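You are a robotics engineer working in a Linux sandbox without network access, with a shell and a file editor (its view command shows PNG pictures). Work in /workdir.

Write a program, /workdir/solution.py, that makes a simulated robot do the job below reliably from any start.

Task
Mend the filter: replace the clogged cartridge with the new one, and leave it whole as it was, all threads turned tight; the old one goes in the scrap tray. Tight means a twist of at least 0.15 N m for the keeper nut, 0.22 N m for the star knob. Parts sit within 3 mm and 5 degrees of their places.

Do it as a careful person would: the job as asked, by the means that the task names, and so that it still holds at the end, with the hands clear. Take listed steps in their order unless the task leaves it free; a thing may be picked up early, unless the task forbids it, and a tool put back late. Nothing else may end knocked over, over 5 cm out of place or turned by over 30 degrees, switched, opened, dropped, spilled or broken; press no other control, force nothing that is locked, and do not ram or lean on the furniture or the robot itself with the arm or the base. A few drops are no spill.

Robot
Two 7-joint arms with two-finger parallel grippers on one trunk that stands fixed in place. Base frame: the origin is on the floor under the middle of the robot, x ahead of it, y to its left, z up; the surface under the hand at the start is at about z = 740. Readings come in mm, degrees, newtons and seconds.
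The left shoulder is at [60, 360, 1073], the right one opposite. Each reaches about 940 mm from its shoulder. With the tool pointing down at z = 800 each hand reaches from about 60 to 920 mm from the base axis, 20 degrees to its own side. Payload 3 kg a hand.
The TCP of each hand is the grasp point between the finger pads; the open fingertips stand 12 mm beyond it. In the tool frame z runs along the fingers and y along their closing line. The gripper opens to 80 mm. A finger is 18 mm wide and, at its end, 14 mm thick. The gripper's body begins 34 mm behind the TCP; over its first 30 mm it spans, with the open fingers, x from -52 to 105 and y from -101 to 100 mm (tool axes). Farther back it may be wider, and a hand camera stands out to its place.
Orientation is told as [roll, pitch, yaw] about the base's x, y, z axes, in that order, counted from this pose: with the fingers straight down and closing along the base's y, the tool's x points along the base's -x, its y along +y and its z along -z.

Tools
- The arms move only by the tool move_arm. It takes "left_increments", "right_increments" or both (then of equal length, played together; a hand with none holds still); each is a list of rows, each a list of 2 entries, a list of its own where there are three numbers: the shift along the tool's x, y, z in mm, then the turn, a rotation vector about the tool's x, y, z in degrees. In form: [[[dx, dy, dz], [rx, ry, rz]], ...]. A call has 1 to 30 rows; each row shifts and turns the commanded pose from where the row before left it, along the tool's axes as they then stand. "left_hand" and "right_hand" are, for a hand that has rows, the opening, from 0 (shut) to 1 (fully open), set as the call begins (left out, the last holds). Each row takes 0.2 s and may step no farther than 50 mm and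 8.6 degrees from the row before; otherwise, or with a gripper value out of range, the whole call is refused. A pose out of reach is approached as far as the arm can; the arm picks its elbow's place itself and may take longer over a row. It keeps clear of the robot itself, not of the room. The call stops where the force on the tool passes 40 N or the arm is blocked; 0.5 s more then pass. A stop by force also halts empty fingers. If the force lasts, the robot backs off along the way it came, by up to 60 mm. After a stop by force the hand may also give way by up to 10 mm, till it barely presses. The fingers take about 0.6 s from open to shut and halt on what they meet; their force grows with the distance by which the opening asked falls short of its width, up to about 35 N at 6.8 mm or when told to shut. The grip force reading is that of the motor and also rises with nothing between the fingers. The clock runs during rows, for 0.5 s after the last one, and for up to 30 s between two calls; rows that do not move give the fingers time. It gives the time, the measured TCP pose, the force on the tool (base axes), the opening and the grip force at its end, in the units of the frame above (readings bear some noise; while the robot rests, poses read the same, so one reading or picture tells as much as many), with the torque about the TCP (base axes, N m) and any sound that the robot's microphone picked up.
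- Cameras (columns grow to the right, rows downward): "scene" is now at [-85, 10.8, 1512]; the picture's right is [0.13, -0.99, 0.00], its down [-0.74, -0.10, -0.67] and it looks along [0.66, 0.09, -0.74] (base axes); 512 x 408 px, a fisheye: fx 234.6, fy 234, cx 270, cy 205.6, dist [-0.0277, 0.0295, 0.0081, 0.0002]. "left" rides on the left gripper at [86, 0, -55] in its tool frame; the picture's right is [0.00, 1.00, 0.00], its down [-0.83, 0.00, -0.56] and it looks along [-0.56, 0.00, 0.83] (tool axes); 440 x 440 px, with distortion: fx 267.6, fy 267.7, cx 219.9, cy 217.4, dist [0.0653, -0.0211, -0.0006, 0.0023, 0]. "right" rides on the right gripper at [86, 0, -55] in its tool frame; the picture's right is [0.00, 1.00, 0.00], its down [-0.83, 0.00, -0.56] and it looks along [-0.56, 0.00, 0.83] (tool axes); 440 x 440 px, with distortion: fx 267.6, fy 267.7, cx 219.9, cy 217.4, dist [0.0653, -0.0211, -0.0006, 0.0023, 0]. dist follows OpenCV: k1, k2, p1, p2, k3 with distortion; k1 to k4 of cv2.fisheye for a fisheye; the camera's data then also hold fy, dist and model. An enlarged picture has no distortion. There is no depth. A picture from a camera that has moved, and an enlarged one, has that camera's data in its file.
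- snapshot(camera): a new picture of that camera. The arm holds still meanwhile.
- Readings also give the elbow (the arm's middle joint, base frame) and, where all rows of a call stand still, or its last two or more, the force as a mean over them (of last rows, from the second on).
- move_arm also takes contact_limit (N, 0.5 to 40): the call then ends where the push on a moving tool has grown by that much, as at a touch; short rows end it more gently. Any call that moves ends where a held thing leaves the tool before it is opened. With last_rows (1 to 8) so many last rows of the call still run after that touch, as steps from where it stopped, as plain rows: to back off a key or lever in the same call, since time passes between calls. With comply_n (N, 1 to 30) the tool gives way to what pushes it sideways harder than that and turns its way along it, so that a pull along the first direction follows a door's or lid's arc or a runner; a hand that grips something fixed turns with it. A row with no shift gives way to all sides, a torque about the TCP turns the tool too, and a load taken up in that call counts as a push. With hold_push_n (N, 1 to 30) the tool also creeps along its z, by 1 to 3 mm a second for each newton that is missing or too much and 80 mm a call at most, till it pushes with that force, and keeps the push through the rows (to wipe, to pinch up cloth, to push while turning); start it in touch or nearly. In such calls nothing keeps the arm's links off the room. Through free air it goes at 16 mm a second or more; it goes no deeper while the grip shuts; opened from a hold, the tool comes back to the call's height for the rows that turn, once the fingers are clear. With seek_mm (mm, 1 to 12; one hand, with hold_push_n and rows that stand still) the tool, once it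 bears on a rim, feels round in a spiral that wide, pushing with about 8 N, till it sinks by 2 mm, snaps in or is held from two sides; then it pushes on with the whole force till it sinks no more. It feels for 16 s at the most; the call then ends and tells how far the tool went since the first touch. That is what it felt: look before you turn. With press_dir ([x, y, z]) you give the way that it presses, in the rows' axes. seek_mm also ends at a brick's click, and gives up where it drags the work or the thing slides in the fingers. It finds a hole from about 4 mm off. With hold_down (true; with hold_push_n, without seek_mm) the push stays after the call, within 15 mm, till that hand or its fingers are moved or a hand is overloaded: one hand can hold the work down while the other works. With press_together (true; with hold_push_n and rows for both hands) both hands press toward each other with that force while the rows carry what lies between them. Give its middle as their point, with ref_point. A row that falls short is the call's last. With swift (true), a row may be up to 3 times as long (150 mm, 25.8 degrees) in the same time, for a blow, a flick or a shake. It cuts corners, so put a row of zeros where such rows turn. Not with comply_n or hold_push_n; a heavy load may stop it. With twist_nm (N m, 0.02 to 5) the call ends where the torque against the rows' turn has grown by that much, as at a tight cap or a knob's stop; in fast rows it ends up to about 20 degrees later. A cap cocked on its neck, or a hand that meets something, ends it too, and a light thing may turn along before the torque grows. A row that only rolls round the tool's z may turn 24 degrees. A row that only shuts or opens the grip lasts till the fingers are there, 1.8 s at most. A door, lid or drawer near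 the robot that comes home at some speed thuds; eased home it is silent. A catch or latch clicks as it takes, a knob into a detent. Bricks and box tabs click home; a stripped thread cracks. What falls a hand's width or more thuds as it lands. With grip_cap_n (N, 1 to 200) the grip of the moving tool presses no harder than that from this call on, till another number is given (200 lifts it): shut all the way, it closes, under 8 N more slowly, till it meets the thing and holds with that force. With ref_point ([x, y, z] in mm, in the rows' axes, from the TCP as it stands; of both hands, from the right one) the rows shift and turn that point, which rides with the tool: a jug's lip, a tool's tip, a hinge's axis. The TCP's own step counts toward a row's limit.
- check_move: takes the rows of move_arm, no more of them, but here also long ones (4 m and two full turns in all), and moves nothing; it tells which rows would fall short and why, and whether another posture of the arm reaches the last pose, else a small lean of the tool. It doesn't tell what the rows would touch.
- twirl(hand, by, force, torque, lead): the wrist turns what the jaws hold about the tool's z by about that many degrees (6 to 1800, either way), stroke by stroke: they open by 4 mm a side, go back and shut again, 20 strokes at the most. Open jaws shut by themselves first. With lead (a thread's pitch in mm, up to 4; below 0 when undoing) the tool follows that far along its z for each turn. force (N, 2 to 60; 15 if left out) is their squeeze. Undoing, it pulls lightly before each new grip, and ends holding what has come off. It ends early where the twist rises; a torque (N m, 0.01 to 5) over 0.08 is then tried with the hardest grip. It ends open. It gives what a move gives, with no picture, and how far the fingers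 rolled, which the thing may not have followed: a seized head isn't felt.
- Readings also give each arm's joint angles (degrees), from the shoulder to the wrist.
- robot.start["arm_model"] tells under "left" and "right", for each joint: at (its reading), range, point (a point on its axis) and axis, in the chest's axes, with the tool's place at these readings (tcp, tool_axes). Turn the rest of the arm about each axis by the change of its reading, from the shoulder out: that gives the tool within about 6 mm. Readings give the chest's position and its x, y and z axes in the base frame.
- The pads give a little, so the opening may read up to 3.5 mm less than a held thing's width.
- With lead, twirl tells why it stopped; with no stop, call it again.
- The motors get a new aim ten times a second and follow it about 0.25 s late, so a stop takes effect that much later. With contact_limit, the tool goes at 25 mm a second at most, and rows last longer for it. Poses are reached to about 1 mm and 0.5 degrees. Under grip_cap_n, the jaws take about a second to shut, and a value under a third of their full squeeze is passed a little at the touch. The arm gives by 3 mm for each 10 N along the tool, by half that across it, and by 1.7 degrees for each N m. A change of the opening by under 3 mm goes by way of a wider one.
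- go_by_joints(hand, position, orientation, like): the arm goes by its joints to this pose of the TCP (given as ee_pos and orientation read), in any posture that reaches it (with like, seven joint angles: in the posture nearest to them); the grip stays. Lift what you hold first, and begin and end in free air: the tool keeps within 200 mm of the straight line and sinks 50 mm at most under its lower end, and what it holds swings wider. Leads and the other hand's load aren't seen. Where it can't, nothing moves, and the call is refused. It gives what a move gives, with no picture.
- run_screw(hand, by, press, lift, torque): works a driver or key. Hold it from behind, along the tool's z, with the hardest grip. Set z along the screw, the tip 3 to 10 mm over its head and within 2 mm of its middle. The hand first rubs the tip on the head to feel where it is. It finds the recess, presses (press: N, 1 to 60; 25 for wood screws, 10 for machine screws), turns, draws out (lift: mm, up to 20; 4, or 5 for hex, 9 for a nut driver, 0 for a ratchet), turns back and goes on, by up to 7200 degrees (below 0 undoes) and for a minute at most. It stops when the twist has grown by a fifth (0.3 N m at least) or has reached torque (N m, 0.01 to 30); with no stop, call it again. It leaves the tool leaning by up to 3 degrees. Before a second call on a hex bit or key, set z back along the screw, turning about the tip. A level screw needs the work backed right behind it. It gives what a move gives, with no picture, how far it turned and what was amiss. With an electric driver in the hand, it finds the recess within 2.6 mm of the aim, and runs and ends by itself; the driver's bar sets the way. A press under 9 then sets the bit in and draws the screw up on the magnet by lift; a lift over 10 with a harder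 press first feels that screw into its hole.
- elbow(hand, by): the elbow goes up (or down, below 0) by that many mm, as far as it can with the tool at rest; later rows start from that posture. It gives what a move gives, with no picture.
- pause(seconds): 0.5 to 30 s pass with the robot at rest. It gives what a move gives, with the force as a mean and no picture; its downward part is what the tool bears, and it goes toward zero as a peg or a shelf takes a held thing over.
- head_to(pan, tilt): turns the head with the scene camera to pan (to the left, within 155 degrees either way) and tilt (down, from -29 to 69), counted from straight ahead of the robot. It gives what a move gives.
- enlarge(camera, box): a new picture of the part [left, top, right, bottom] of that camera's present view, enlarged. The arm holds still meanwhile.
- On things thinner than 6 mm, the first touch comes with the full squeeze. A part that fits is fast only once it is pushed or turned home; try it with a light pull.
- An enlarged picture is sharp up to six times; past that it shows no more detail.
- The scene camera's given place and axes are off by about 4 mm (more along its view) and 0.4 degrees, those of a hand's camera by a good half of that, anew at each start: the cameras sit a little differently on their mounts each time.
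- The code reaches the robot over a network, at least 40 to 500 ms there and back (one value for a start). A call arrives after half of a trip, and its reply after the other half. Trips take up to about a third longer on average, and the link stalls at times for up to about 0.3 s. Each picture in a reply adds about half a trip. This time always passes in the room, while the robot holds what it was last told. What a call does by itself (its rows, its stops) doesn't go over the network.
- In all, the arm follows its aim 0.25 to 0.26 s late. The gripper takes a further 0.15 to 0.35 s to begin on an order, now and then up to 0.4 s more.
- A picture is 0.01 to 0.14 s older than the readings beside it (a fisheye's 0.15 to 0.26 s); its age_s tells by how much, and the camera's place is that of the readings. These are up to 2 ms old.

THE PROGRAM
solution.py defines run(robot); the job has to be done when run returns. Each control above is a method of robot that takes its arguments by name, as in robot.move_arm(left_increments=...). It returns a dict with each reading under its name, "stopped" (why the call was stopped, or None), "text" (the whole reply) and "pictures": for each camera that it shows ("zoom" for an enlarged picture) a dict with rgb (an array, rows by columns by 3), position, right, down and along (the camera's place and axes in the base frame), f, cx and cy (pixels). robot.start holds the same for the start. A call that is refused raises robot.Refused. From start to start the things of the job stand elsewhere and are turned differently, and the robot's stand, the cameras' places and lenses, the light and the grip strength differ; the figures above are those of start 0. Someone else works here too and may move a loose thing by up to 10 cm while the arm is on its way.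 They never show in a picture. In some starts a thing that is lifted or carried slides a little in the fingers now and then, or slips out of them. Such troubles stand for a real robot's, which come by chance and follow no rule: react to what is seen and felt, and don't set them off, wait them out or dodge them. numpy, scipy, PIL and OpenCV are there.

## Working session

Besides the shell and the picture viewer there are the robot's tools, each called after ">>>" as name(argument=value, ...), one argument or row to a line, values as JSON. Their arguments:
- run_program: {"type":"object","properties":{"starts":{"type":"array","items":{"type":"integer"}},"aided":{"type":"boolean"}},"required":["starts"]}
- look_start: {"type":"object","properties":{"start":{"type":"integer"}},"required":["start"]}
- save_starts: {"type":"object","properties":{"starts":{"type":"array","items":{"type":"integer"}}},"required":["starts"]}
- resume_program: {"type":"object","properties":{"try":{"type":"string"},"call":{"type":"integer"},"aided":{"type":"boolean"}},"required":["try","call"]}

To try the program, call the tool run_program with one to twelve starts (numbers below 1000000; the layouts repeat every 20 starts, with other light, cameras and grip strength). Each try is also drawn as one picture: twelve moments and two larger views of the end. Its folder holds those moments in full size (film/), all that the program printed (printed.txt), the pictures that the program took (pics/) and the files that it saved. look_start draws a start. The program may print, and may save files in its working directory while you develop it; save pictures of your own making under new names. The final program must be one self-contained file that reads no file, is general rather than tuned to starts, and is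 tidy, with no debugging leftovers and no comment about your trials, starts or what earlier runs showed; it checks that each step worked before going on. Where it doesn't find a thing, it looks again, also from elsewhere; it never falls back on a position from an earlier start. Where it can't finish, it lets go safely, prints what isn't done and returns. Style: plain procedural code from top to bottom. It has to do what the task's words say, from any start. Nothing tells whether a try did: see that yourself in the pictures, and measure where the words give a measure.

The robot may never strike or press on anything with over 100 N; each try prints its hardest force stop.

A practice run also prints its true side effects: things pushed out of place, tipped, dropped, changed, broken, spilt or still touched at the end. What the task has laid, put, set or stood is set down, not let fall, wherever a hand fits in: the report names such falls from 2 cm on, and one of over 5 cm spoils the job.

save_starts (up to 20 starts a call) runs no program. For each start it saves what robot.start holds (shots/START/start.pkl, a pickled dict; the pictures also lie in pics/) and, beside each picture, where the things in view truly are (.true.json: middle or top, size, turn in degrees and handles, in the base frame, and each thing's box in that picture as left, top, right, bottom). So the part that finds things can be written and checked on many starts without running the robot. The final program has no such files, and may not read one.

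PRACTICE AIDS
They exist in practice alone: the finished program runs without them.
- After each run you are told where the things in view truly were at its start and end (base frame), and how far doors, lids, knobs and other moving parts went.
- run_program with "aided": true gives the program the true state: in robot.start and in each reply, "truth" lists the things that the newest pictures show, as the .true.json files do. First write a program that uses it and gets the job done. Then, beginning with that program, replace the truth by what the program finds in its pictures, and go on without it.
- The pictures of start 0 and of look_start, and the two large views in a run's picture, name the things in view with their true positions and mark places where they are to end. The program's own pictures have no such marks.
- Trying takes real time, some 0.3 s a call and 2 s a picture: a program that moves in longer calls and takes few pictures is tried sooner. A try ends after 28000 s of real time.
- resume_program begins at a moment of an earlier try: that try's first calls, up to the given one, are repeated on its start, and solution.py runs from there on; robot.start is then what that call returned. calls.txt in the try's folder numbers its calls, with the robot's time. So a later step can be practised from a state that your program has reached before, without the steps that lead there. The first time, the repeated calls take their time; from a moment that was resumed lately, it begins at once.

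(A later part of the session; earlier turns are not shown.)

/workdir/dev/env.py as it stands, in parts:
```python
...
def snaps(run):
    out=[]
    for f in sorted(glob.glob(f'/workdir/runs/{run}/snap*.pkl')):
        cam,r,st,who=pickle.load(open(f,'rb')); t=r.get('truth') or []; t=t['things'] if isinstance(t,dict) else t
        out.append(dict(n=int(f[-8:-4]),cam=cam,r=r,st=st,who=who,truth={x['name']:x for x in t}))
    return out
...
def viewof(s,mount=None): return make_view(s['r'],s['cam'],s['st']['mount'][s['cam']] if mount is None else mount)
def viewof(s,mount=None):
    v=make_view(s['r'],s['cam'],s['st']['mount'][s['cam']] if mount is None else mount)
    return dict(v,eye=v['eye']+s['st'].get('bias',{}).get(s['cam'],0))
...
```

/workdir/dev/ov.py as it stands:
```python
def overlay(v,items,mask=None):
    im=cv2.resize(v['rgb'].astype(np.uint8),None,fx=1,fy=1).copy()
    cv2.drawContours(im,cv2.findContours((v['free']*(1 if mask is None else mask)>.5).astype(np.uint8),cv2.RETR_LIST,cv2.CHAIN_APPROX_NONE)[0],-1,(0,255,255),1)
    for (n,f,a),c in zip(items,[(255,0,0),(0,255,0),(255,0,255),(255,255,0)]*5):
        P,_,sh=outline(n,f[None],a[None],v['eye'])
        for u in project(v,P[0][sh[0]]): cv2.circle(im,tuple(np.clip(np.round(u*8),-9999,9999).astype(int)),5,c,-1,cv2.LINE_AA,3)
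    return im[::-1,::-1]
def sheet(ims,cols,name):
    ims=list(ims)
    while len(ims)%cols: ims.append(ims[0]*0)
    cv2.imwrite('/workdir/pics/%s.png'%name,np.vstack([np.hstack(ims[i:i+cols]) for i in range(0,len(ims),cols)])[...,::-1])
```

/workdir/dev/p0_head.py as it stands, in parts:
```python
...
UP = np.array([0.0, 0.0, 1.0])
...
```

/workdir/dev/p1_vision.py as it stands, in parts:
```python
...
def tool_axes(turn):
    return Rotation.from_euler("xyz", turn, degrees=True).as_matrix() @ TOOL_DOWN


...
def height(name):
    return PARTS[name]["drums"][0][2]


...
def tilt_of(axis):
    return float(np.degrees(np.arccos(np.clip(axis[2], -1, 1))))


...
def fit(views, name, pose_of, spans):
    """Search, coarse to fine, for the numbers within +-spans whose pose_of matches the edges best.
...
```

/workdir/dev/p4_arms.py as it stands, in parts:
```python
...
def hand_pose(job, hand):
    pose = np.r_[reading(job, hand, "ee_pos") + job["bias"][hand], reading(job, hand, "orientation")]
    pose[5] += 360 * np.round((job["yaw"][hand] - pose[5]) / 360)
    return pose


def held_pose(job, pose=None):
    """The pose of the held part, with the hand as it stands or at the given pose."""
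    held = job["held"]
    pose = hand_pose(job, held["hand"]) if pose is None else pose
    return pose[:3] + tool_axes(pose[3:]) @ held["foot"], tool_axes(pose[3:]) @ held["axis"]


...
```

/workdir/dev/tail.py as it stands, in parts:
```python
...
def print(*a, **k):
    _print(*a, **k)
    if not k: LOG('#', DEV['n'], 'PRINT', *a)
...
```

View /tmp/bowl_sheet.png

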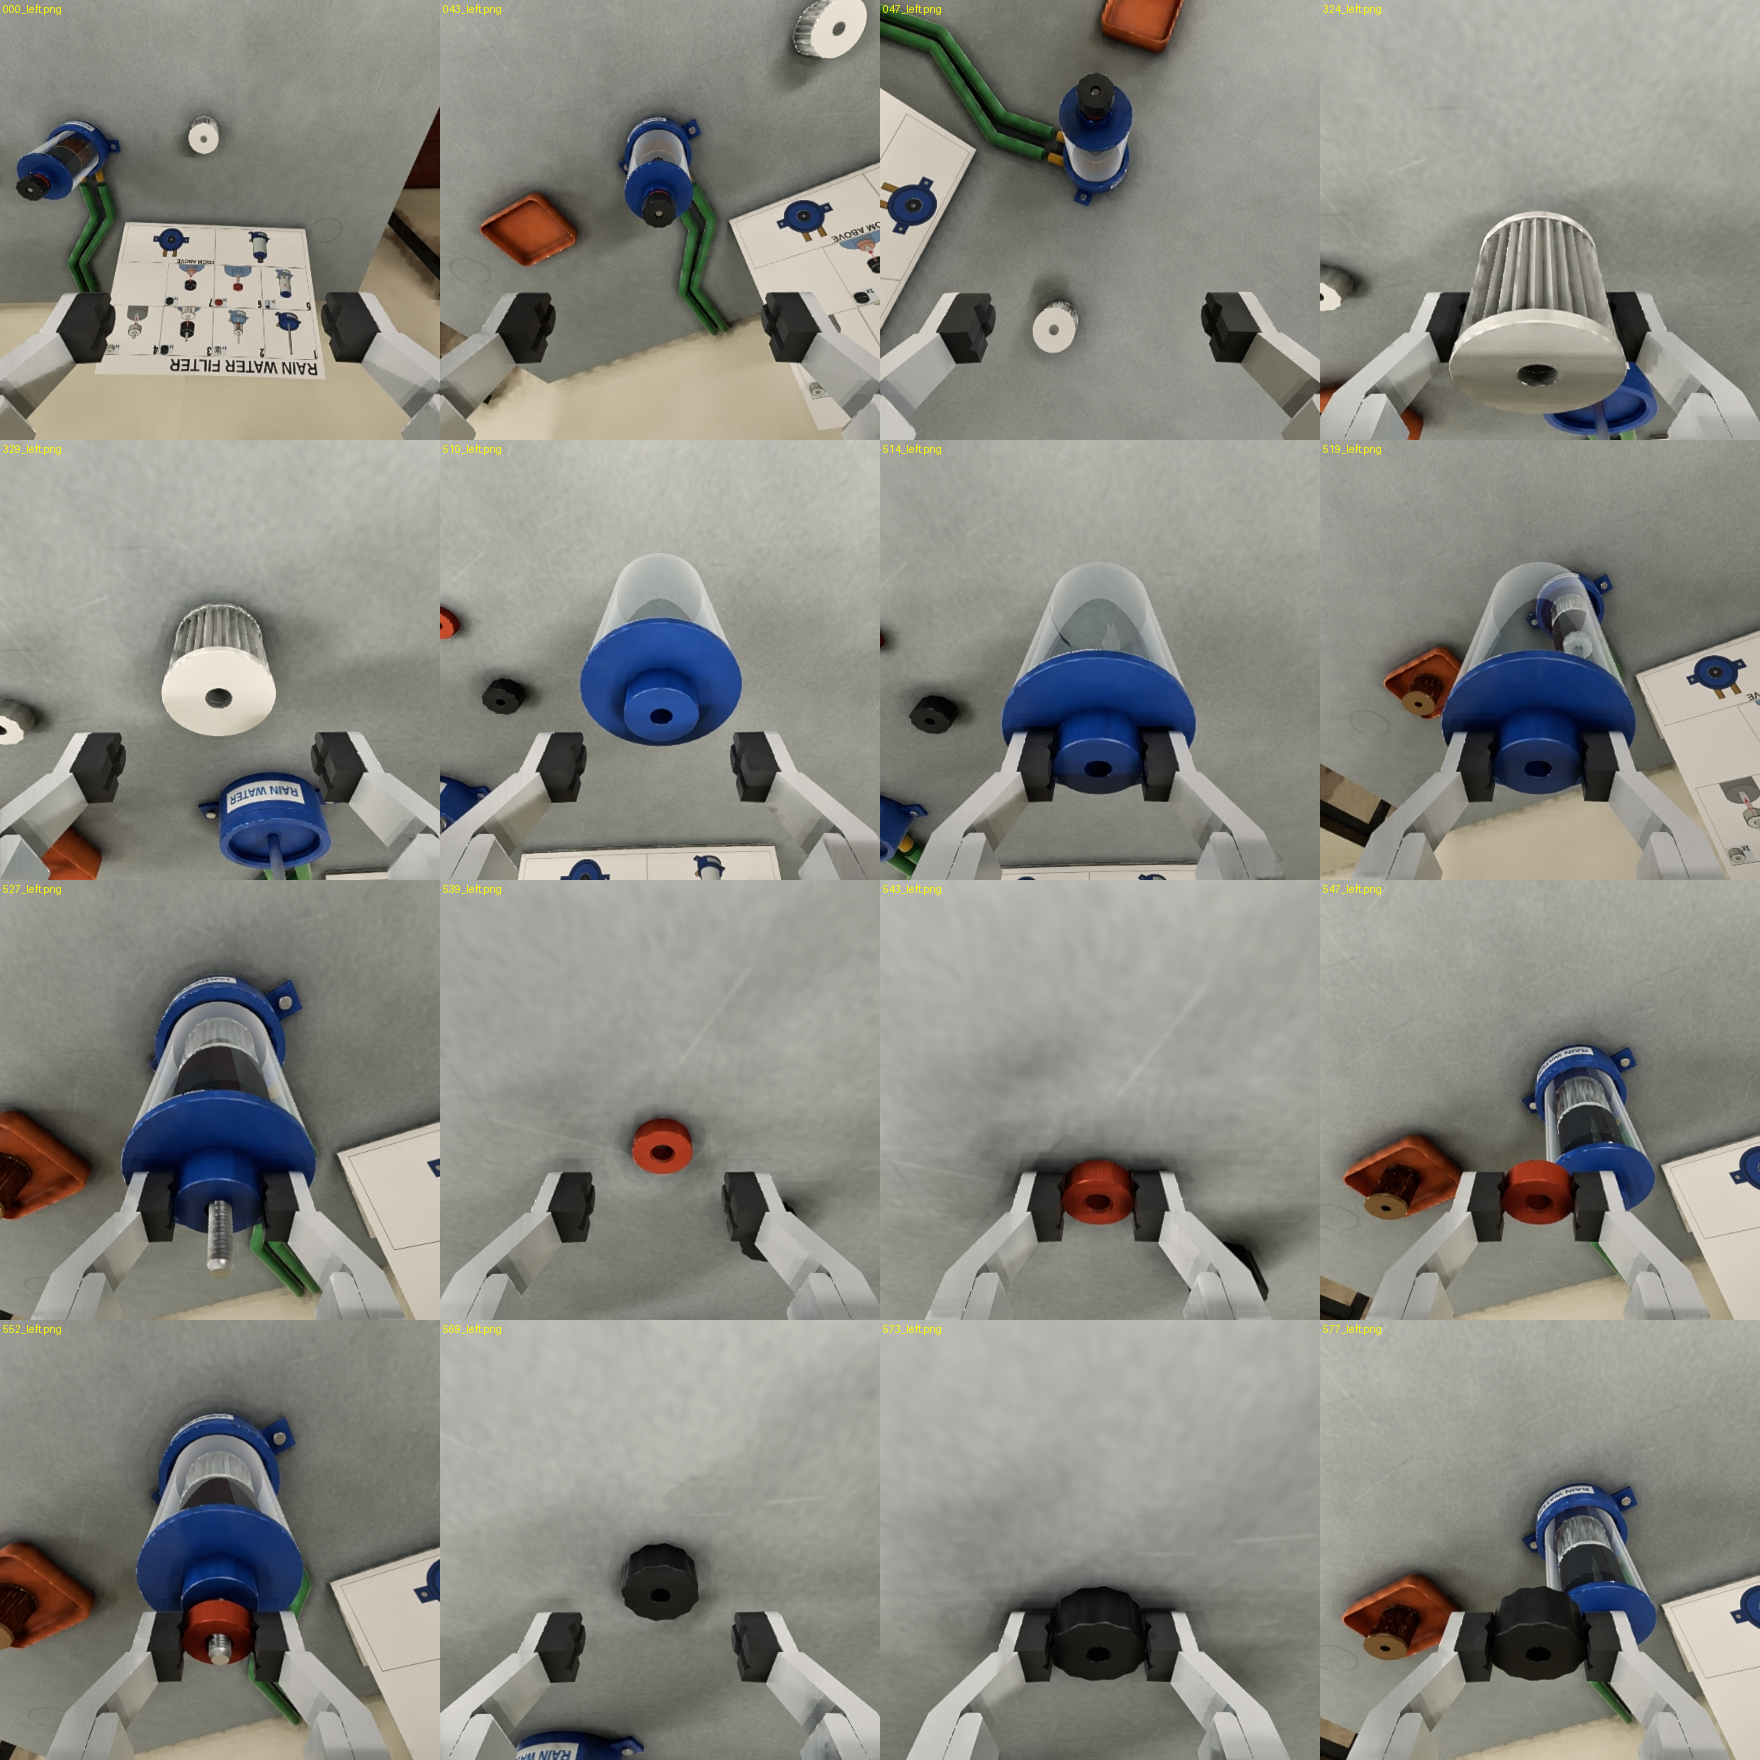

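>>> run_program(
  starts=[110,111,112,113,114,115,116,117,118,119],
)

```text
start 110: the program ran to its end; ended at 1385 s after 626 calls; force stops 0; side effects: none; picture: runs/024_start110/film.png
truly, at the start (base frame, mm): new cartridge middle [684.0, 368.0, 765.0], turned 132.0 degrees; carbon block middle [635.0, 50.0, 838.0], turned -90.0 degrees; filter bowl middle [635.0, 50.0, 833.0], turned -90.0 degrees; sealing collar middle [635.0, 50.0, 901.0], turned -90.0 degrees; star knob middle [635.0, 50.0, 914.0], turned -90.0 degrees; clogged cartridge middle [635.0, 50.0, 795.0], turned -90.0 degrees; scrap top [650.0, -220.0, 744.0], turned -90.0 degrees; scrap tray middle [650.0, -220.0, 752.0], turned -90.0 degrees
truly, at the end (base frame, mm): new cartridge middle [634.0, 50.0, 795.0], turned 133.0 degrees; carbon block middle [635.0, 51.0, 838.0], turned -90.0 degrees; filter bowl middle [636.0, 51.0, 833.0], turned -121.0 degrees; star knob middle [635.0, 50.0, 914.0], turned -82.0 degrees; clogged cartridge middle [651.0, -236.0, 769.0], turned -83.0 degrees; scrap top [650.0, -220.0, 744.0], turned -90.0 degrees
The keeper nut is tight: 0.37 N m.
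The star knob is tight: 0.40 N m.
The filter is whole and tight, with the new cartridge; the clogged one is in the tray.

start 111: the program ran to its end; ended at 1594 s after 707 calls; force stops 0; side effects: none; picture: runs/024_start111/film.png
truly, at the start (base frame, mm): new cartridge middle [592.0, 263.0, 765.0], turned -52.0 degrees; carbon block middle [735.0, 100.0, 838.0], turned -90.0 degrees; filter bowl middle [735.0, 100.0, 833.0], turned -90.0 degrees; sealing collar middle [735.0, 100.0, 901.0], turned -90.0 degrees; star knob middle [735.0, 100.0, 914.0], turned -90.0 degrees; clogged cartridge middle [735.0, 100.0, 795.0], turned -90.0 degrees; scrap top [750.0, -170.0, 744.0], turned -90.0 degrees; scrap tray middle [750.0, -170.0, 752.0], turned -90.0 degrees
truly, at the end (base frame, mm): new cartridge middle [736.0, 101.0, 795.0], turned -43.0 degrees; carbon block middle [735.0, 101.0, 838.0], turned -91.0 degrees; filter bowl middle [735.0, 100.0, 833.0], turned -118.0 degrees; keeper nut middle [735.0, 100.0, 863.0], turned -84.0 degrees; star knob middle [735.0, 100.0, 914.0], turned -103.0 degrees; clogged cartridge middle [751.0, -186.0, 769.0], turned -83.0 degrees; scrap top [750.0, -170.0, 744.0], turned -90.0 degrees
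The keeper nut is tight: 0.32 N m.
The star knob is tight: 0.38 N m.
The filter is whole and tight, with the new cartridge; the clogged one is in the tray.

start 112: the program ran to its end; ended at 708 s after 302 calls; force stops 0; side effects: rf new is still touched; picture: runs/024_start112/film.png
truly, at the start (base frame, mm): new cartridge middle [641.0, 89.0, 765.0], turned -87.0 degrees; carbon block middle [685.0, 0.0, 838.0], turned -90.0 degrees; filter bowl middle [685.0, 0.0, 833.0], turned -90.0 degrees; sealing collar middle [685.0, 0.0, 901.0], turned -90.0 degrees; star knob middle [685.0, 0.0, 914.0], turned -90.0 degrees; clogged cartridge middle [685.0, 0.0, 795.0], turned -90.0 degrees; scrap top [700.0, -270.0, 744.0], turned -90.0 degrees; scrap tray middle [700.0, -270.0, 752.0], turned -90.0 degrees
truly, at the end (base frame, mm): new cartridge middle [501.0, 0.0, 798.0], turned -90.0 degrees; carbon block middle [421.0, -199.0, 758.0], turned -90.0 degrees; filter bowl middle [580.0, 320.0, 803.0], turned -90.0 degrees; keeper nut middle [520.0, -160.0, 747.0], turned -10.0 degrees; star knob middle [520.0, 158.0, 748.0], turned -67.0 degrees; clogged cartridge middle [700.0, -286.0, 769.0], turned -84.0 degrees; scrap top [700.0, -270.0, 744.0], turned -90.0 degrees; scrap tray middle [700.0, -270.0, 752.0], turned -90.0 degrees
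Setback: the left arm met something on its way down.
Setback: there is no place to set the new cartridge down.
Setback: there is no place to set the new cartridge down.
Setback: there is no place to set the new cartridge down.
Setback: there is no place to set the new cartridge down.
Setback: there is no place to set the new cartridge down.
Setback: there is no place to set the new cartridge down.
Setback: there is no place to set the new cartridge down.
Stopped: 8 attempts with the new cartridge have failed. Not done: put on the new cartridge, put on the carbon block, put on the keeper nut, put on the filter bowl, put on the sealing collar, put on the star knob, recheck the clogged cartridge.
While letting go: there is no place to set the new cartridge down.
While letting go: there is no place to set the new cartridge down.
While letting go: there is no place to set the new cartridge down.

start 113: the program ran to its end; ended at 1409 s after 621 calls; force stops 0; side effects: none; picture: runs/024_start113/film.png
truly, at the start (base frame, mm): new cartridge middle [559.0, 68.0, 765.0], turned -168.0 degrees; carbon block middle [685.0, 100.0, 838.0], turned -90.0 degrees; filter bowl middle [685.0, 100.0, 833.0], turned -90.0 degrees; sealing collar middle [685.0, 100.0, 901.0], turned -90.0 degrees; star knob middle [685.0, 100.0, 914.0], turned -90.0 degrees; clogged cartridge middle [685.0, 100.0, 795.0], turned -90.0 degrees; scrap top [700.0, -170.0, 744.0], turned -90.0 degrees; scrap tray middle [700.0, -170.0, 752.0], turned -90.0 degrees; leaflet middle [893.0, 405.0, 873.0], turned -78.0 degrees
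truly, at the end (base frame, mm): new cartridge middle [685.0, 100.0, 795.0], turned -169.0 degrees; carbon block middle [684.0, 100.0, 838.0], turned -90.0 degrees; filter bowl middle [686.0, 99.0, 833.0], turned -116.0 degrees; star knob middle [685.0, 100.0, 914.0], turned -95.0 degrees; clogged cartridge middle [701.0, -184.0, 769.0], turned -83.0 degrees; scrap top [700.0, -170.0, 744.0], turned -90.0 degrees
The keeper nut is tight: 0.32 N m.
The star knob is tight: 0.39 N m.
The filter is whole and tight, with the new cartridge; the clogged one is in the tray.

start 114: the program ran to its end; ended at 1468 s after 643 calls; force stops 0; side effects: none; picture: runs/024_start114/film.png
truly, at the start (base frame, mm): new cartridge middle [485.0, 120.0, 765.0], turned -49.0 degrees; carbon block middle [685.0, 50.0, 838.0], turned -90.0 degrees; filter bowl middle [685.0, 50.0, 833.0], turned -90.0 degrees; sealing collar middle [685.0, 50.0, 901.0], turned -90.0 degrees; star knob middle [685.0, 50.0, 914.0], turned -90.0 degrees; clogged cartridge middle [685.0, 50.0, 795.0], turned -90.0 degrees; scrap top [700.0, -220.0, 744.0], turned -90.0 degrees; scrap tray middle [700.0, -220.0, 752.0], turned -90.0 degrees
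truly, at the end (base frame, mm): new cartridge middle [685.0, 49.0, 795.0], turned -50.0 degrees; carbon block middle [684.0, 51.0, 838.0], turned -91.0 degrees; filter bowl middle [686.0, 49.0, 833.0], turned -116.0 degrees; star knob middle [685.0, 50.0, 914.0], turned -86.0 degrees; clogged cartridge middle [702.0, -236.0, 769.0], turned -82.0 degrees; scrap top [700.0, -220.0, 744.0], turned -90.0 degrees
The keeper nut is tight: 0.31 N m.
The star knob is tight: 0.43 N m.
The filter is whole and tight, with the new cartridge; the clogged one is in the tray.

start 115: the program ran to its end; ended at 1493 s after 653 calls; force stops 0; side effects: none; picture: runs/024_start115/film.png
truly, at the start (base frame, mm): new cartridge middle [705.0, 145.0, 765.0], turned -46.0 degrees; carbon block middle [685.0, 0.0, 838.0], turned -90.0 degrees; filter bowl middle [685.0, 0.0, 833.0], turned -90.0 degrees; sealing collar middle [685.0, 0.0, 901.0], turned -90.0 degrees; star knob middle [685.0, 0.0, 914.0], turned -90.0 degrees; clogged cartridge middle [685.0, 0.0, 795.0], turned -90.0 degrees; scrap top [700.0, -270.0, 744.0], turned -90.0 degrees; scrap tray middle [700.0, -270.0, 752.0], turned -90.0 degrees
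truly, at the end (base frame, mm): new cartridge middle [684.0, 0.0, 795.0], turned -46.0 degrees; carbon block middle [686.0, 1.0, 838.0], turned -91.0 degrees; filter bowl middle [684.0, 1.0, 833.0], turned -111.0 degrees; star knob middle [685.0, 0.0, 914.0], turned -99.0 degrees; clogged cartridge middle [702.0, -288.0, 769.0], turned -79.0 degrees; scrap top [700.0, -270.0, 744.0], turned -90.0 degrees
The keeper nut is tight: 0.34 N m.
The star knob is tight: 0.39 N m.
The filter is whole and tight, with the new cartridge; the clogged one is in the tray.

start 116: the program ran to its end; ended at 1439 s after 645 calls; force stops 0; side effects: none; picture: runs/024_start116/film.png
truly, at the start (base frame, mm): new cartridge middle [652.0, 224.0, 765.0], turned -97.0 degrees; carbon block middle [685.0, 100.0, 838.0], turned -90.0 degrees; filter bowl middle [685.0, 100.0, 833.0], turned -90.0 degrees; sealing collar middle [685.0, 100.0, 901.0], turned -90.0 degrees; star knob middle [685.0, 100.0, 914.0], turned -90.0 degrees; clogged cartridge middle [685.0, 100.0, 795.0], turned -90.0 degrees; scrap top [700.0, -170.0, 744.0], turned -90.0 degrees; scrap tray middle [700.0, -170.0, 752.0], turned -90.0 degrees
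truly, at the end (base frame, mm): new cartridge middle [685.0, 100.0, 795.0], turned -97.0 degrees; carbon block middle [686.0, 100.0, 838.0], turned -90.0 degrees; filter bowl middle [686.0, 100.0, 833.0], turned -120.0 degrees; star knob middle [685.0, 100.0, 914.0], turned -101.0 degrees; clogged cartridge middle [699.0, -186.0, 769.0], turned -83.0 degrees; scrap top [700.0, -170.0, 744.0], turned -90.0 degrees
The keeper nut is tight: 0.36 N m.
The star knob is tight: 0.40 N m.
The filter is whole and tight, with the new cartridge; the clogged one is in the tray.

start 117: the program ran to its end; ended at 1399 s after 624 calls; force stops 0; side effects: none; picture: runs/024_start117/film.png
truly, at the start (base frame, mm): new cartridge middle [643.0, 246.0, 765.0], turned 127.0 degrees; carbon block middle [635.0, 100.0, 838.0], turned -90.0 degrees; filter bowl middle [635.0, 100.0, 833.0], turned -90.0 degrees; sealing collar middle [635.0, 100.0, 901.0], turned -90.0 degrees; star knob middle [635.0, 100.0, 914.0], turned -90.0 degrees; clogged cartridge middle [635.0, 100.0, 795.0], turned -90.0 degrees; scrap top [650.0, -170.0, 744.0], turned -90.0 degrees; scrap tray middle [650.0, -170.0, 752.0], turned -90.0 degrees
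truly, at the end (base frame, mm): new cartridge middle [635.0, 101.0, 795.0], turned 126.0 degrees; carbon block middle [635.0, 101.0, 838.0], turned -90.0 degrees; filter bowl middle [636.0, 100.0, 833.0], turned -125.0 degrees; star knob middle [635.0, 100.0, 914.0], turned -81.0 degrees; clogged cartridge middle [651.0, -185.0, 769.0], turned -83.0 degrees; scrap top [650.0, -170.0, 744.0], turned -90.0 degrees
The keeper nut is tight: 0.35 N m.
Setback: the sealing collar slipped out of the fingers.
The star knob is tight: 0.39 N m.
The filter is whole and tight, with the new cartridge; the clogged one is in the tray.

start 118: the program ran to its end; ended at 1437 s after 670 calls; force stops 0; side effects: none; picture: runs/024_start118/film.png
truly, at the start (base frame, mm): new cartridge middle [655.0, 168.0, 765.0], turned 40.0 degrees; carbon block middle [685.0, 0.0, 838.0], turned -90.0 degrees; filter bowl middle [685.0, 0.0, 833.0], turned -90.0 degrees; sealing collar middle [685.0, 0.0, 901.0], turned -90.0 degrees; star knob middle [685.0, 0.0, 914.0], turned -90.0 degrees; clogged cartridge middle [685.0, 0.0, 795.0], turned -90.0 degrees; scrap top [700.0, -270.0, 744.0], turned -90.0 degrees; scrap tray middle [700.0, -270.0, 752.0], turned -90.0 degrees
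truly, at the end (base frame, mm): new cartridge middle [684.0, 0.0, 795.0], turned 40.0 degrees; carbon block middle [685.0, 1.0, 838.0], turned -92.0 degrees; filter bowl middle [685.0, 0.0, 833.0], turned -117.0 degrees; star knob middle [685.0, 0.0, 914.0], turned -79.0 degrees; clogged cartridge middle [703.0, -285.0, 769.0], turned -79.0 degrees; scrap top [700.0, -270.0, 744.0], turned -90.0 degrees
The keeper nut is tight: 0.38 N m.
The star knob is tight: 0.40 N m.
The filter is whole and tight, with the new cartridge; the clogged one is in the tray.

start 119: the program ran to its end; ended at 1413 s after 647 calls; force stops 0; side effects: none; picture: runs/024_start119/film.png
truly, at the start (base frame, mm): new cartridge middle [545.0, 196.0, 765.0], turned 142.0 degrees; carbon block middle [635.0, -50.0, 838.0], turned -90.0 degrees; filter bowl middle [635.0, -50.0, 833.0], turned -90.0 degrees; sealing collar middle [635.0, -50.0, 901.0], turned -90.0 degrees; star knob middle [635.0, -50.0, 914.0], turned -90.0 degrees; clogged cartridge middle [635.0, -50.0, 795.0], turned -90.0 degrees; scrap top [650.0, -320.0, 744.0], turned -90.0 degrees; leaflet middle [852.0, 269.0, 873.0], turned -78.0 degrees
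truly, at the end (base frame, mm): new cartridge middle [635.0, -50.0, 795.0], turned 76.0 degrees; carbon block middle [636.0, -50.0, 838.0], turned -91.0 degrees; filter bowl middle [635.0, -51.0, 833.0], turned -113.0 degrees; sealing collar middle [635.0, -50.0, 901.0], turned -87.0 degrees; star knob middle [635.0, -50.0, 914.0], turned -95.0 degrees; clogged cartridge middle [653.0, -337.0, 769.0], turned -83.0 degrees; scrap top [650.0, -320.0, 744.0], turned -90.0 degrees
Setback: the new cartridge slipped out of the fingers.
The keeper nut is tight: 0.36 N m.
The star knob is tight: 0.39 N m.
The filter is whole and tight, with the new cartridge; the clogged one is in the tray.
```

```bash
cd /workdir && tail -32 runs/024_start112/calls.txt | cut -c1-420; ls runs/024_start112/pics | grep png | tail -8
```

```text
271 659.9 s check_move
272 663.6 s move_arm
273 663.8 s snapshot
274 664.1 s snapshot
275 665.4 s move_arm
276 668.5 s move_arm
277 670.4 s move_arm
278 671.8 s move_arm
279 674.1 s move_arm
280 674.3 s snapshot
281 675.2 s check_move
282 677.3 s move_arm
283 677.5 s snapshot
284 678.1 s check_move
285 682.3 s move_arm
286 683.4 s go_by_joints
287 683.5 s check_move
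288 687.4 s move_arm
289 687.6 s check_move
290 687.7 s snapshot
291 691.4 s move_arm
292 693.5 s move_arm
293 695.5 s move_arm
294 695.6 s snapshot
295 697.7 s move_arm
296 697.9 s check_move
297 700.4 s move_arm
298 700.5 s check_move
299 700.7 s snapshot
300 702.6 s move_arm
301 705.6 s move_arm
302 707.7 s move_arm
310_right.png
318_right.png
319_right.png
326_right.png
329_right.png
336_left.png
340_left.png
345_left.png
```

View /workdir/runs/024_start112/film.png

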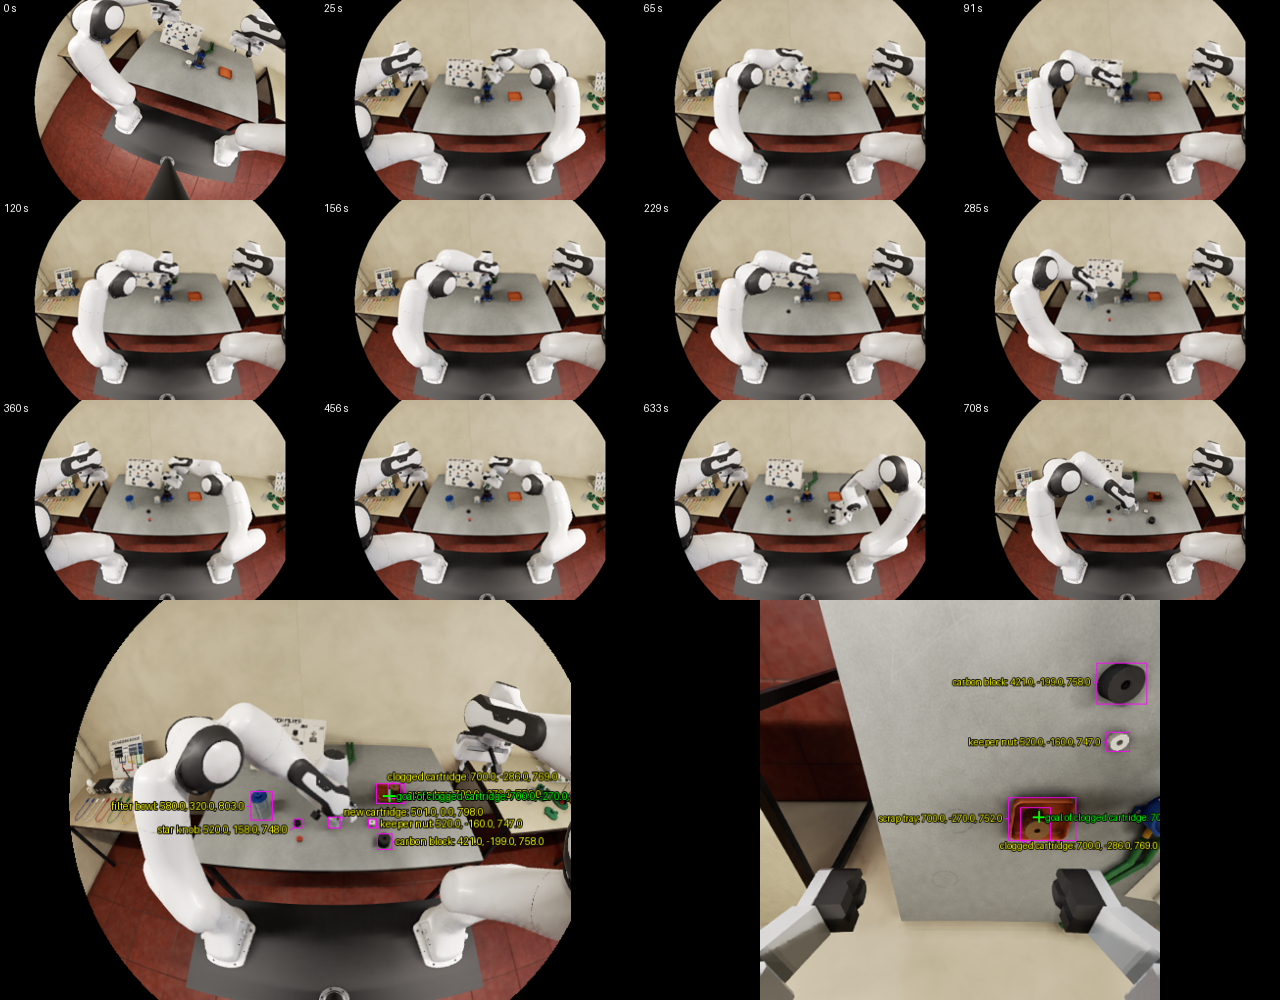

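```bash
cd /workdir && python3 - <<'E'
import glob,os,json
from PIL import Image,ImageDraw
sel=['runs/024_start112/pics/%s_left.png'%n for n in (336,340,345)]
W=Image.new('RGB',(3*660,660))
for i,f in enumerate(sel):
    im=Image.open(f).convert('RGB').resize((660,660));ImageDraw.Draw(im).text((3,3),os.path.basename(f),fill='yellow');W.paste(im,(i*660,0))
    print(open(f[:-3]+'json').read()[:500].replace('\n','').replace('  ',''))
W.save('/tmp/s112.png')
E
cat dev/env.py; cat dev/t_slides.py | head -60; cat dev/tail.py
```

```text
{"position": [578.3, 148.7, 871.4], "right": [0.709, 0.7052, 0.0019], "down": [0.5823, -0.587, 0.5625], "along": [0.3979, -0.3977, -0.8268], "f": 267.6, "cx": 219.9, "cy": 217.4, "fy": 267.7, "dist": [0.0653, -0.0211, -0.0006, 0.0023, 0], "model": "radial", "age_s": 0.024}
{"position": [578.3, 147.8, 832.0], "right": [0.7031, 0.7111, -0.0029], "down": [0.5908, -0.5818, 0.5589], "along": [0.3957, -0.3947, -0.8292], "f": 267.6, "cx": 219.9, "cy": 217.4, "fy": 267.7, "dist": [0.0653, -0.0211, -0.0006, 0.0023, 0], "model": "radial", "age_s": 0.044}
{"position": [435.7, 60.2, 876.7], "right": [0.7034, 0.7108, -0.0032], "down": [0.5908, -0.5821, 0.5586], "along": [0.3952, -0.3948, -0.8294], "f": 267.6, "cx": 219.9, "cy": 217.4, "fy": 267.7, "dist": [0.0653, -0.0211, -0.0006, 0.0023, 0], "model": "radial", "age_s": 0.046}
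import pickle,time,glob,sys,json
for _f in sorted(glob.glob('/workdir/dev/p[0-9]_*.py')): exec(open(_f).read())
exec(open('/workdir/dev/ov.py').read())
np.set_printoptions(precision=2,suppress=True,linewidth=200)
def NOTE(*a): pass
def snaps(run):
    out=[]
    for f in sorted(glob.glob(f'/workdir/runs/{run}/snap*.pkl')):
        cam,r,st,who=pickle.load(open(f,'rb')); t=r.get('truth') or []; t=t['things'] if isinstance(t,dict) else t
        out.append(dict(n=int(f[-8:-4]),cam=cam,r=r,st=st,who=who,truth={x['name']:x for x in t}))
    return out
def jobof(run,s):
    fs=sorted(glob.glob(f'/workdir/runs/{run}/job*.pkl')); j=pickle.load(open(fs[0],'rb')); j.update(s['st']); j['readings']=s['r']; return j
def viewof(s,mount=None): return make_view(s['r'],s['cam'],s['st']['mount'][s['cam']] if mount is None else mount)
def viewof(s,mount=None):
    v=make_view(s['r'],s['cam'],s['st']['mount'][s['cam']] if mount is None else mount)
    return dict(v,eye=v['eye']+s['st'].get('bias',{}).get(s['cam'],0))
def crop(v,items,c=None,hh=110,size=440,gamma=.7):
    n,f,a=items[0]; c=project(v,f+a*middle(n)) if c is None else c; k=size/2/hh
    A=np.array([[k,0,-k*(c[0]-hh)],[0,k,-k*(c[1]-hh)]])
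    im=cv2.warpAffine((255*(v['rgb']/255)**gamma).astype(np.uint8),A,(size,size),flags=cv2.INTER_CUBIC)
    for (n,f,a),col in zip(items,[(0,255,0),(255,0,0),(255,0,255),(255,255,0)]*4):
        P,_,sh=outline(n,f[None],a[None],v['eye'])
        for u in project(v,P[0][sh[0]]): cv2.circle(im,tuple(np.clip(np.round(A@np.r_[u,1]),-9999,9999).astype(int)),1,col,-1)
    return im[::-1,::-1]
exec(open('/workdir/dev/env.py').read())
for run in sys.argv[1:]:
    prev=None
    for s in snaps(run):
        h=s['st']['held']
        if not h or h['name'] not in s['truth'] or s['cam']!=h['hand']: continue
        t=s['truth'][h['name']]; p=np.array(s['r'][h['hand']+'_ee_pos']); o=s['r'][h['hand']+'_orientation']
        d=np.array(t['centre'])-p; d=np.array([d@heading(o[2]),d@heading(o[2]+90),d[2]])
        if 'close_on' in s['who']: prev=d
        elif prev is not None:
            if np.linalg.norm(d-prev)>1.6 or t['tilt']>1: print(run,s['n'],h['name'],s['who'][18:40],'d',d-prev,'tilt',t['tilt'],'pitch',o[1])
            prev=d


# ---- development harness
import pickle, sys, traceback, time as _time
np.set_printoptions(precision=2, suppress=True, linewidth=250)
DEV = dict(n=0, truth={}, t=0, job=None)
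def LOG(*a):
    with open('log.txt', 'a') as f: print(*a, file=f)
def _job():
    f = sys._getframe()
    while f and 'job' not in f.f_locals: f = f.f_back
    return f.f_locals['job'] if f else None
def _state(job):
    return {k: v for k, v in job.items() if k not in ('robot', 'readings', 'bare', 'top', 'fixed')}
def NOTE(kind, *a):
    if kind in ('loose', 'rod', 'hand', 'rough'):
        n = a[0]; t = DEV['truth'].get(n); out = []
        for s, f, ax, e in a[1]:
            c = f + ax * height(n) / 2
            out.append('%.2f/%.2f %s t%.0f' % (s, e, np.round(c - (t['centre'] if t else 0), 1), tilt_of(ax)))
        LOG('#', DEV['n'], kind, n, ' | '.join(out), 'TRUE', t and (t['centre'], t['tilt']))
    else:
        LOG('#', DEV['n'], kind, *a, *(['t', DEV['t']] if kind == 'step' else []))
    if kind == 'step' and DEV['n']:
        job = _job(); pickle.dump({k: v for k, v in job.items() if k not in ('robot', 'readings')}, open('job%04d.pkl' % DEV['n'], 'wb'))
_print = print
def print(*a, **k):
    _print(*a, **k)
    if not k: LOG('#', DEV['n'], 'PRINT', *a)
class Proxy:
    def __init__(s, r): s.r = r; s.start = r.start; s.Refused = r.Refused
    def __getattr__(s, name):
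        def call(**k):
            DEV['n'] += 1
            r = getattr(s.r, name)(**k)
            who = '<'.join(f.name for f in traceback.extract_stack()[-2:-8:-1] if f.name not in ('act', 'play', 'follow', 'run', 'carry_out', 'real_run'))
            h = 'left' if 'left_increments' in k else 'right' if 'right_increments' in k else None
            DEV['t'] = r.get('time_s', DEV['t'])
            if name == 'check_move':
                if 'short' in r['text']: LOG('#', DEV['n'], 'check', who, r['text'][:170])
            elif name == 'snapshot':
                t = r.get('truth') or []; t = t['things'] if isinstance(t, dict) else t
                DEV['truth'] = {x['name']: x for x in t}
                pickle.dump((k['camera'], dict(_job()['readings'], **r), _state(_job()), who), open('snap%04d.pkl' % DEV['n'], 'wb'))
            elif h:
                LOG(DEV['n'], r['time_s'], who, h[0], r[h + '_ee_pos'], r[h + '_orientation'], 'F', r[h + '_ft_force'], 'Tz', r[h + '_wrist_torque'][2], 'op', r[h + '_opening'], 'J', [int(x) for x in r[h + '_joint angles']], 'STOP ' + r['stopped'][:90] if r['stopped'] else '')
            e = [l for l in r['text'].split('\n') if not l.startswith(('left_', 'right_', 'stopped in', 'chest', 'head', 'time', 'right joints', 'left joints', 'every row', 'truth', 'stops so far', 'hardest press'))]
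            if e and name not in ('snapshot', 'check_move'): LOG('#', DEV['n'], 'TEXT', str(e)[:200])
            return r
        return call
real_run = run
def run(robot):
    try: real_run(Proxy(robot))
    except Exception: LOG('# CRASH', traceback.format_exc()); _print('CRASH', traceback.format_exc()[-500:])
    LOG('# end t', DEV['t'], 'cpu', round(_time.process_time()))
```

View /tmp/s112.png

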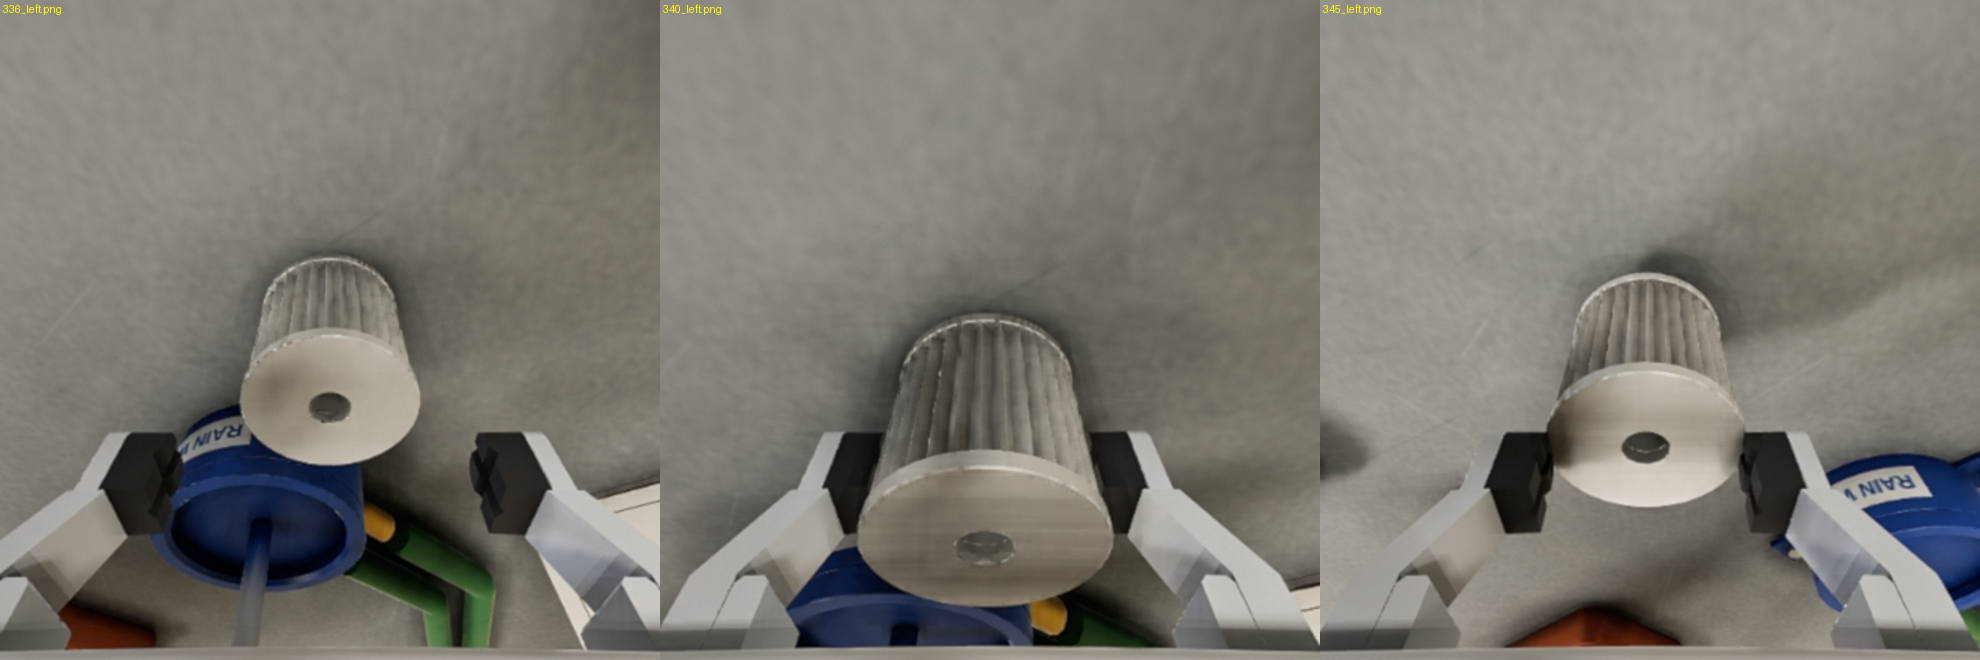

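```bash
cd /workdir && nproc && cat > dev/t_depth.py <<'E'
exec(open('/workdir/dev/env.py').read())
from multiprocessing import Pool
import os
def one(run):
    out=[]
    for s in snaps(run):
        h=s['st']['held']
        if not h or h['name'] not in s['truth'] or s['cam']!=h['hand'] or 'look_in_hand' not in s['who']: continue
        job=dict(s['st'],readings=s['r']); name=h['name']; hand=h['hand']
        foot,axis=held_pose(job); view=viewof(s); axes=tool_axes(hand_pose(job,hand)[3:])
        t=s['truth'][name]; true=np.array(t['centre'])-axis*height(name)/2
        res=[]
        for low in (0,20):
            seen,_,score=fit([view],name,lambda q:(foot-low*UP+q@axes.T,np.tile(axis,(len(q),1))),[12,1.5,12])
            res+= [float(score),float((seen-true)[2]),float(np.linalg.norm(seen-true))]
        out.append((run,s['n'],name,round(hand_pose(job,hand)[4]),'pick_up' in s['who'],float((true-foot)[2]),t['tilt'],tilt_of(axis),*res))
    return out
if __name__=='__main__':
    runs=[os.path.basename(r) for p in sys.argv[1:] for r in sorted(glob.glob('/workdir/runs/'+p+'_*'))]
    R=sum(Pool(4).map(one,runs),[]); pickle.dump(R,open('/tmp/depth.pkl','wb'))
    for k in sorted({(r[2],abs(r[3])>20) for r in R}):
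        A=np.array([r[8:] for r in R if (r[2],abs(r[3])>20)==k])
        print(k,len(A),'score',np.percentile(A[:,0],[0,5,50]),'dz',np.percentile(A[:,1],[0,5,50,95,100]),'| low score',np.percentile(A[:,3],[50,95,100]),'gain',np.percentile(A[:,3]-A[:,0],[50,95,100]))
    for r in R:
        if abs(r[9])>3.5 or r[11]>r[8]-0.03 or abs(r[5])>4: print(*[round(x,2) if isinstance(x,float) else x for x in r])
E
OMP_NUM_THREADS=1 timeout 560 python3 dev/t_depth.py 017 021 022; cat dev/t_moved.py; cat dev/ed.py
```

```text
2
('carbon block', True) 123 score [0.48 0.53 0.74] dz [-1.08 -0.7   0.58  2.28  2.51] | low score [0.45 0.54 0.57] gain [-0.27 -0.17 -0.14]
('clogged cartridge', True) 37 score [0.71 0.71 0.79] dz [-0.82 -0.33  0.65  2.02  2.95] | low score [0.28 0.33 0.37] gain [-0.51 -0.44 -0.42]
('filter bowl', False) 122 score [0.5  0.56 0.69] dz [-1.77 -0.57  0.37  1.7   2.32] | low score [0.37 0.41 0.44] gain [-0.32 -0.21 -0.13]
('filter bowl', True) 6 score [0.57 0.6  0.72] dz [0.16 0.4  1.31 2.95 3.33] | low score [0.3  0.37 0.38] gain [-0.44 -0.24 -0.2 ]
('keeper nut', False) 2 score [0.72 0.72 0.73] dz [-0.15 -0.11  0.3   0.7   0.75] | low score [0.38 0.43 0.44] gain [-0.35 -0.29 -0.28]
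('keeper nut', True) 130 score [0.37 0.42 0.54] dz [-13.88  -1.77   0.21   2.89   6.69] | low score [0.47 0.61 0.66] gain [-0.1  -0.02  0.  ]
('new cartridge', False) 61 score [0.62 0.64 0.72] dz [-1.43 -1.13  0.14  1.33  2.08] | low score [0.41 0.46 0.48] gain [-0.3  -0.24 -0.2 ]
('new cartridge', True) 80 score [0.58 0.66 0.81] dz [-4.08 -0.09  0.88  2.46  2.89] | low score [0.28 0.32 0.59] gain [-0.53 -0.35 -0.1 ]
('sealing collar', False) 138 score [0.46 0.48 0.67] dz [-4.41 -2.95 -1.28  0.7   2.72] | low score [0.44 0.5  0.59] gain [-0.22 -0.09 -0.02]
('star knob', False) 131 score [0.19 0.64 0.71] dz [ -3.54  -2.18  -0.91   0.58 185.96] | low score [0.31 0.39 0.43] gain [-0.4  -0.27 -0.07]
('star knob', True) 2 score [0.7  0.71 0.76] dz [-0.39 -0.37 -0.18  0.    0.02] | low score [0.31 0.31 0.31] gain [-0.45 -0.4  -0.4 ]
017_start1 228 keeper nut 43 False -0.34 1 0.29 0.42 -1.3 1.64 0.41 -2.7 2.79
017_start1 234 keeper nut 43 False -0.74 0 0.18 0.48 3.74 3.92 0.41 -2.61 2.66
017_start1 579 keeper nut 43 False -1.08 0 0.24 0.49 -0.37 0.56 0.47 -1.96 2.15
017_start10 207 keeper nut 43 False -1.12 1 0.0 0.42 -0.04 0.58 0.4 -2.22 2.26
017_start10 213 keeper nut 43 False -1.32 1 0.1 0.48 0.38 0.64 0.46 -1.75 1.81
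017_start12 116 star knob 0 False 6.91 0 0.1 0.7 -1.04 2.84 0.43 -36.14 36.15
017_start12 121 star knob 0 False 6.52 0 0.42 0.75 -0.51 2.03 0.26 -25.96 28.72
017_start2 357 keeper nut 43 False 0.04 0 0.2 0.58 -1.53 1.79 0.56 -3.51 3.54
017_start3 218 keeper nut 43 False -0.67 0 0.15 0.39 1.26 2.01 0.38 -2.76 3.09
017_start3 362 keeper nut 43 False -0.23 0 0.51 0.51 -1.72 1.82 0.49 -3.51 3.64
017_start4 115 sealing collar 0 False 0.62 1 0.32 0.71 -3.55 6.22 0.53 -8.58 14.32
017_start5 229 keeper nut 43 False -1.83 0 0.0 0.37 -0.68 0.71 0.37 -2.33 2.36
017_start5 365 keeper nut 42 False -0.88 0 0.3 0.41 5.78 5.91 0.4 -34.26 34.3
017_start6 229 keeper nut 43 False -0.57 0 0.15 0.44 6.69 6.7 0.34 -25.91 25.99
021_start16 241 keeper nut 43 False -1.34 0 0.07 0.55 3.6 3.61 0.41 -3.17 3.44
021_start16 400 keeper nut 43 False -1.36 0 0.1 0.41 -13.88 13.93 0.41 -14.07 14.13
021_start17 396 keeper nut 43 False 0.89 0 0.24 0.51 -2.71 2.77 0.48 -4.47 4.51
021_start17 539 sealing collar 0 False 2.41 1 0.1 0.46 -1.97 2.74 0.44 -10.79 14.78
021_start29 361 keeper nut 43 False 0.98 0 0.12 0.6 -2.76 2.79 0.58 -4.27 4.31
021_start35 101 star knob 0 False 1.2 0 0.45 0.73 -3.54 4.81 0.31 -16.78 16.82
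021_start35 516 sealing collar 0 False 2.16 1 0.4 0.68 -4.41 5.63 0.48 -10.25 14.71
022_start27 306 new cartridge -25 True 0.03 0 0.36 0.69 -4.08 16.76 0.59 -4.06 8.62
022_start27 312 new cartridge -25 False 3.34 1 0.21 0.66 -3.53 9.4 0.15 -30.69 30.99
022_start27 389 keeper nut 43 False -0.47 0 0.24 0.54 -1.99 2.07 0.52 -3.68 3.78
022_start43 412 keeper nut 43 False -3.81 2 0.38 0.5 0.34 0.93 0.5 0.25 0.87
022_start47 629 star knob 0 False -175.49 0 0.22 0.19 185.96 186.26 0.12 155.32 155.53
022_start58 205 keeper nut 43 False -1.39 1 0.12 0.52 4.3 4.41 0.36 -3.57 3.87
022_start59 206 keeper nut 43 False 0.44 1 0.18 0.53 -1.79 2.1 0.51 -3.76 3.81
022_start59 347 keeper nut 43 False 0.15 0 0.1 0.54 -1.37 1.43 0.51 -4.05 4.15
exec(open('/workdir/dev/env.py').read())
for run in sys.argv[1:]:
    last={}
    for s in snaps(run):
        h=s['st']['held']
        for n,t in s['truth'].items():
            if 'centre' not in t: continue
            c=np.array(t['centre'])
            if h and h['name']==n: last.pop(n,None); continue
            if n in last and np.linalg.norm(c-last[n][1])>10: print(run,n,'calls',last[n][0],s['n'],last[n][1],'->',c,'tilt',t.get('tilt'),s['who'][5:45])
            last[n]=(s['n'],c)
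        if h: last.pop(h['name'],None)
import re
def sub(f,a,b,n=1):
    p='/workdir/dev/'+f; s=open(p).read(); assert s.count(a)==n,(f,a[:60],s.count(a)); open(p,'w').write(s.replace(a,b))
def fn(f,name,new):
    p='/workdir/dev/'+f; s=open(p).read()
    m=re.search(r'^def %s\(.*?(?=\n\n\n|\Z)'%name,s,re.S|re.M); assert m,name
    tail=s[m.end():]
    if new is None: s=s[:m.start()].rstrip('\n')+tail+('' if tail else '\n')
    else: s=s[:m.start()]+new.strip('\n')+(tail or '\n')
    open(p,'w').write(s)
```

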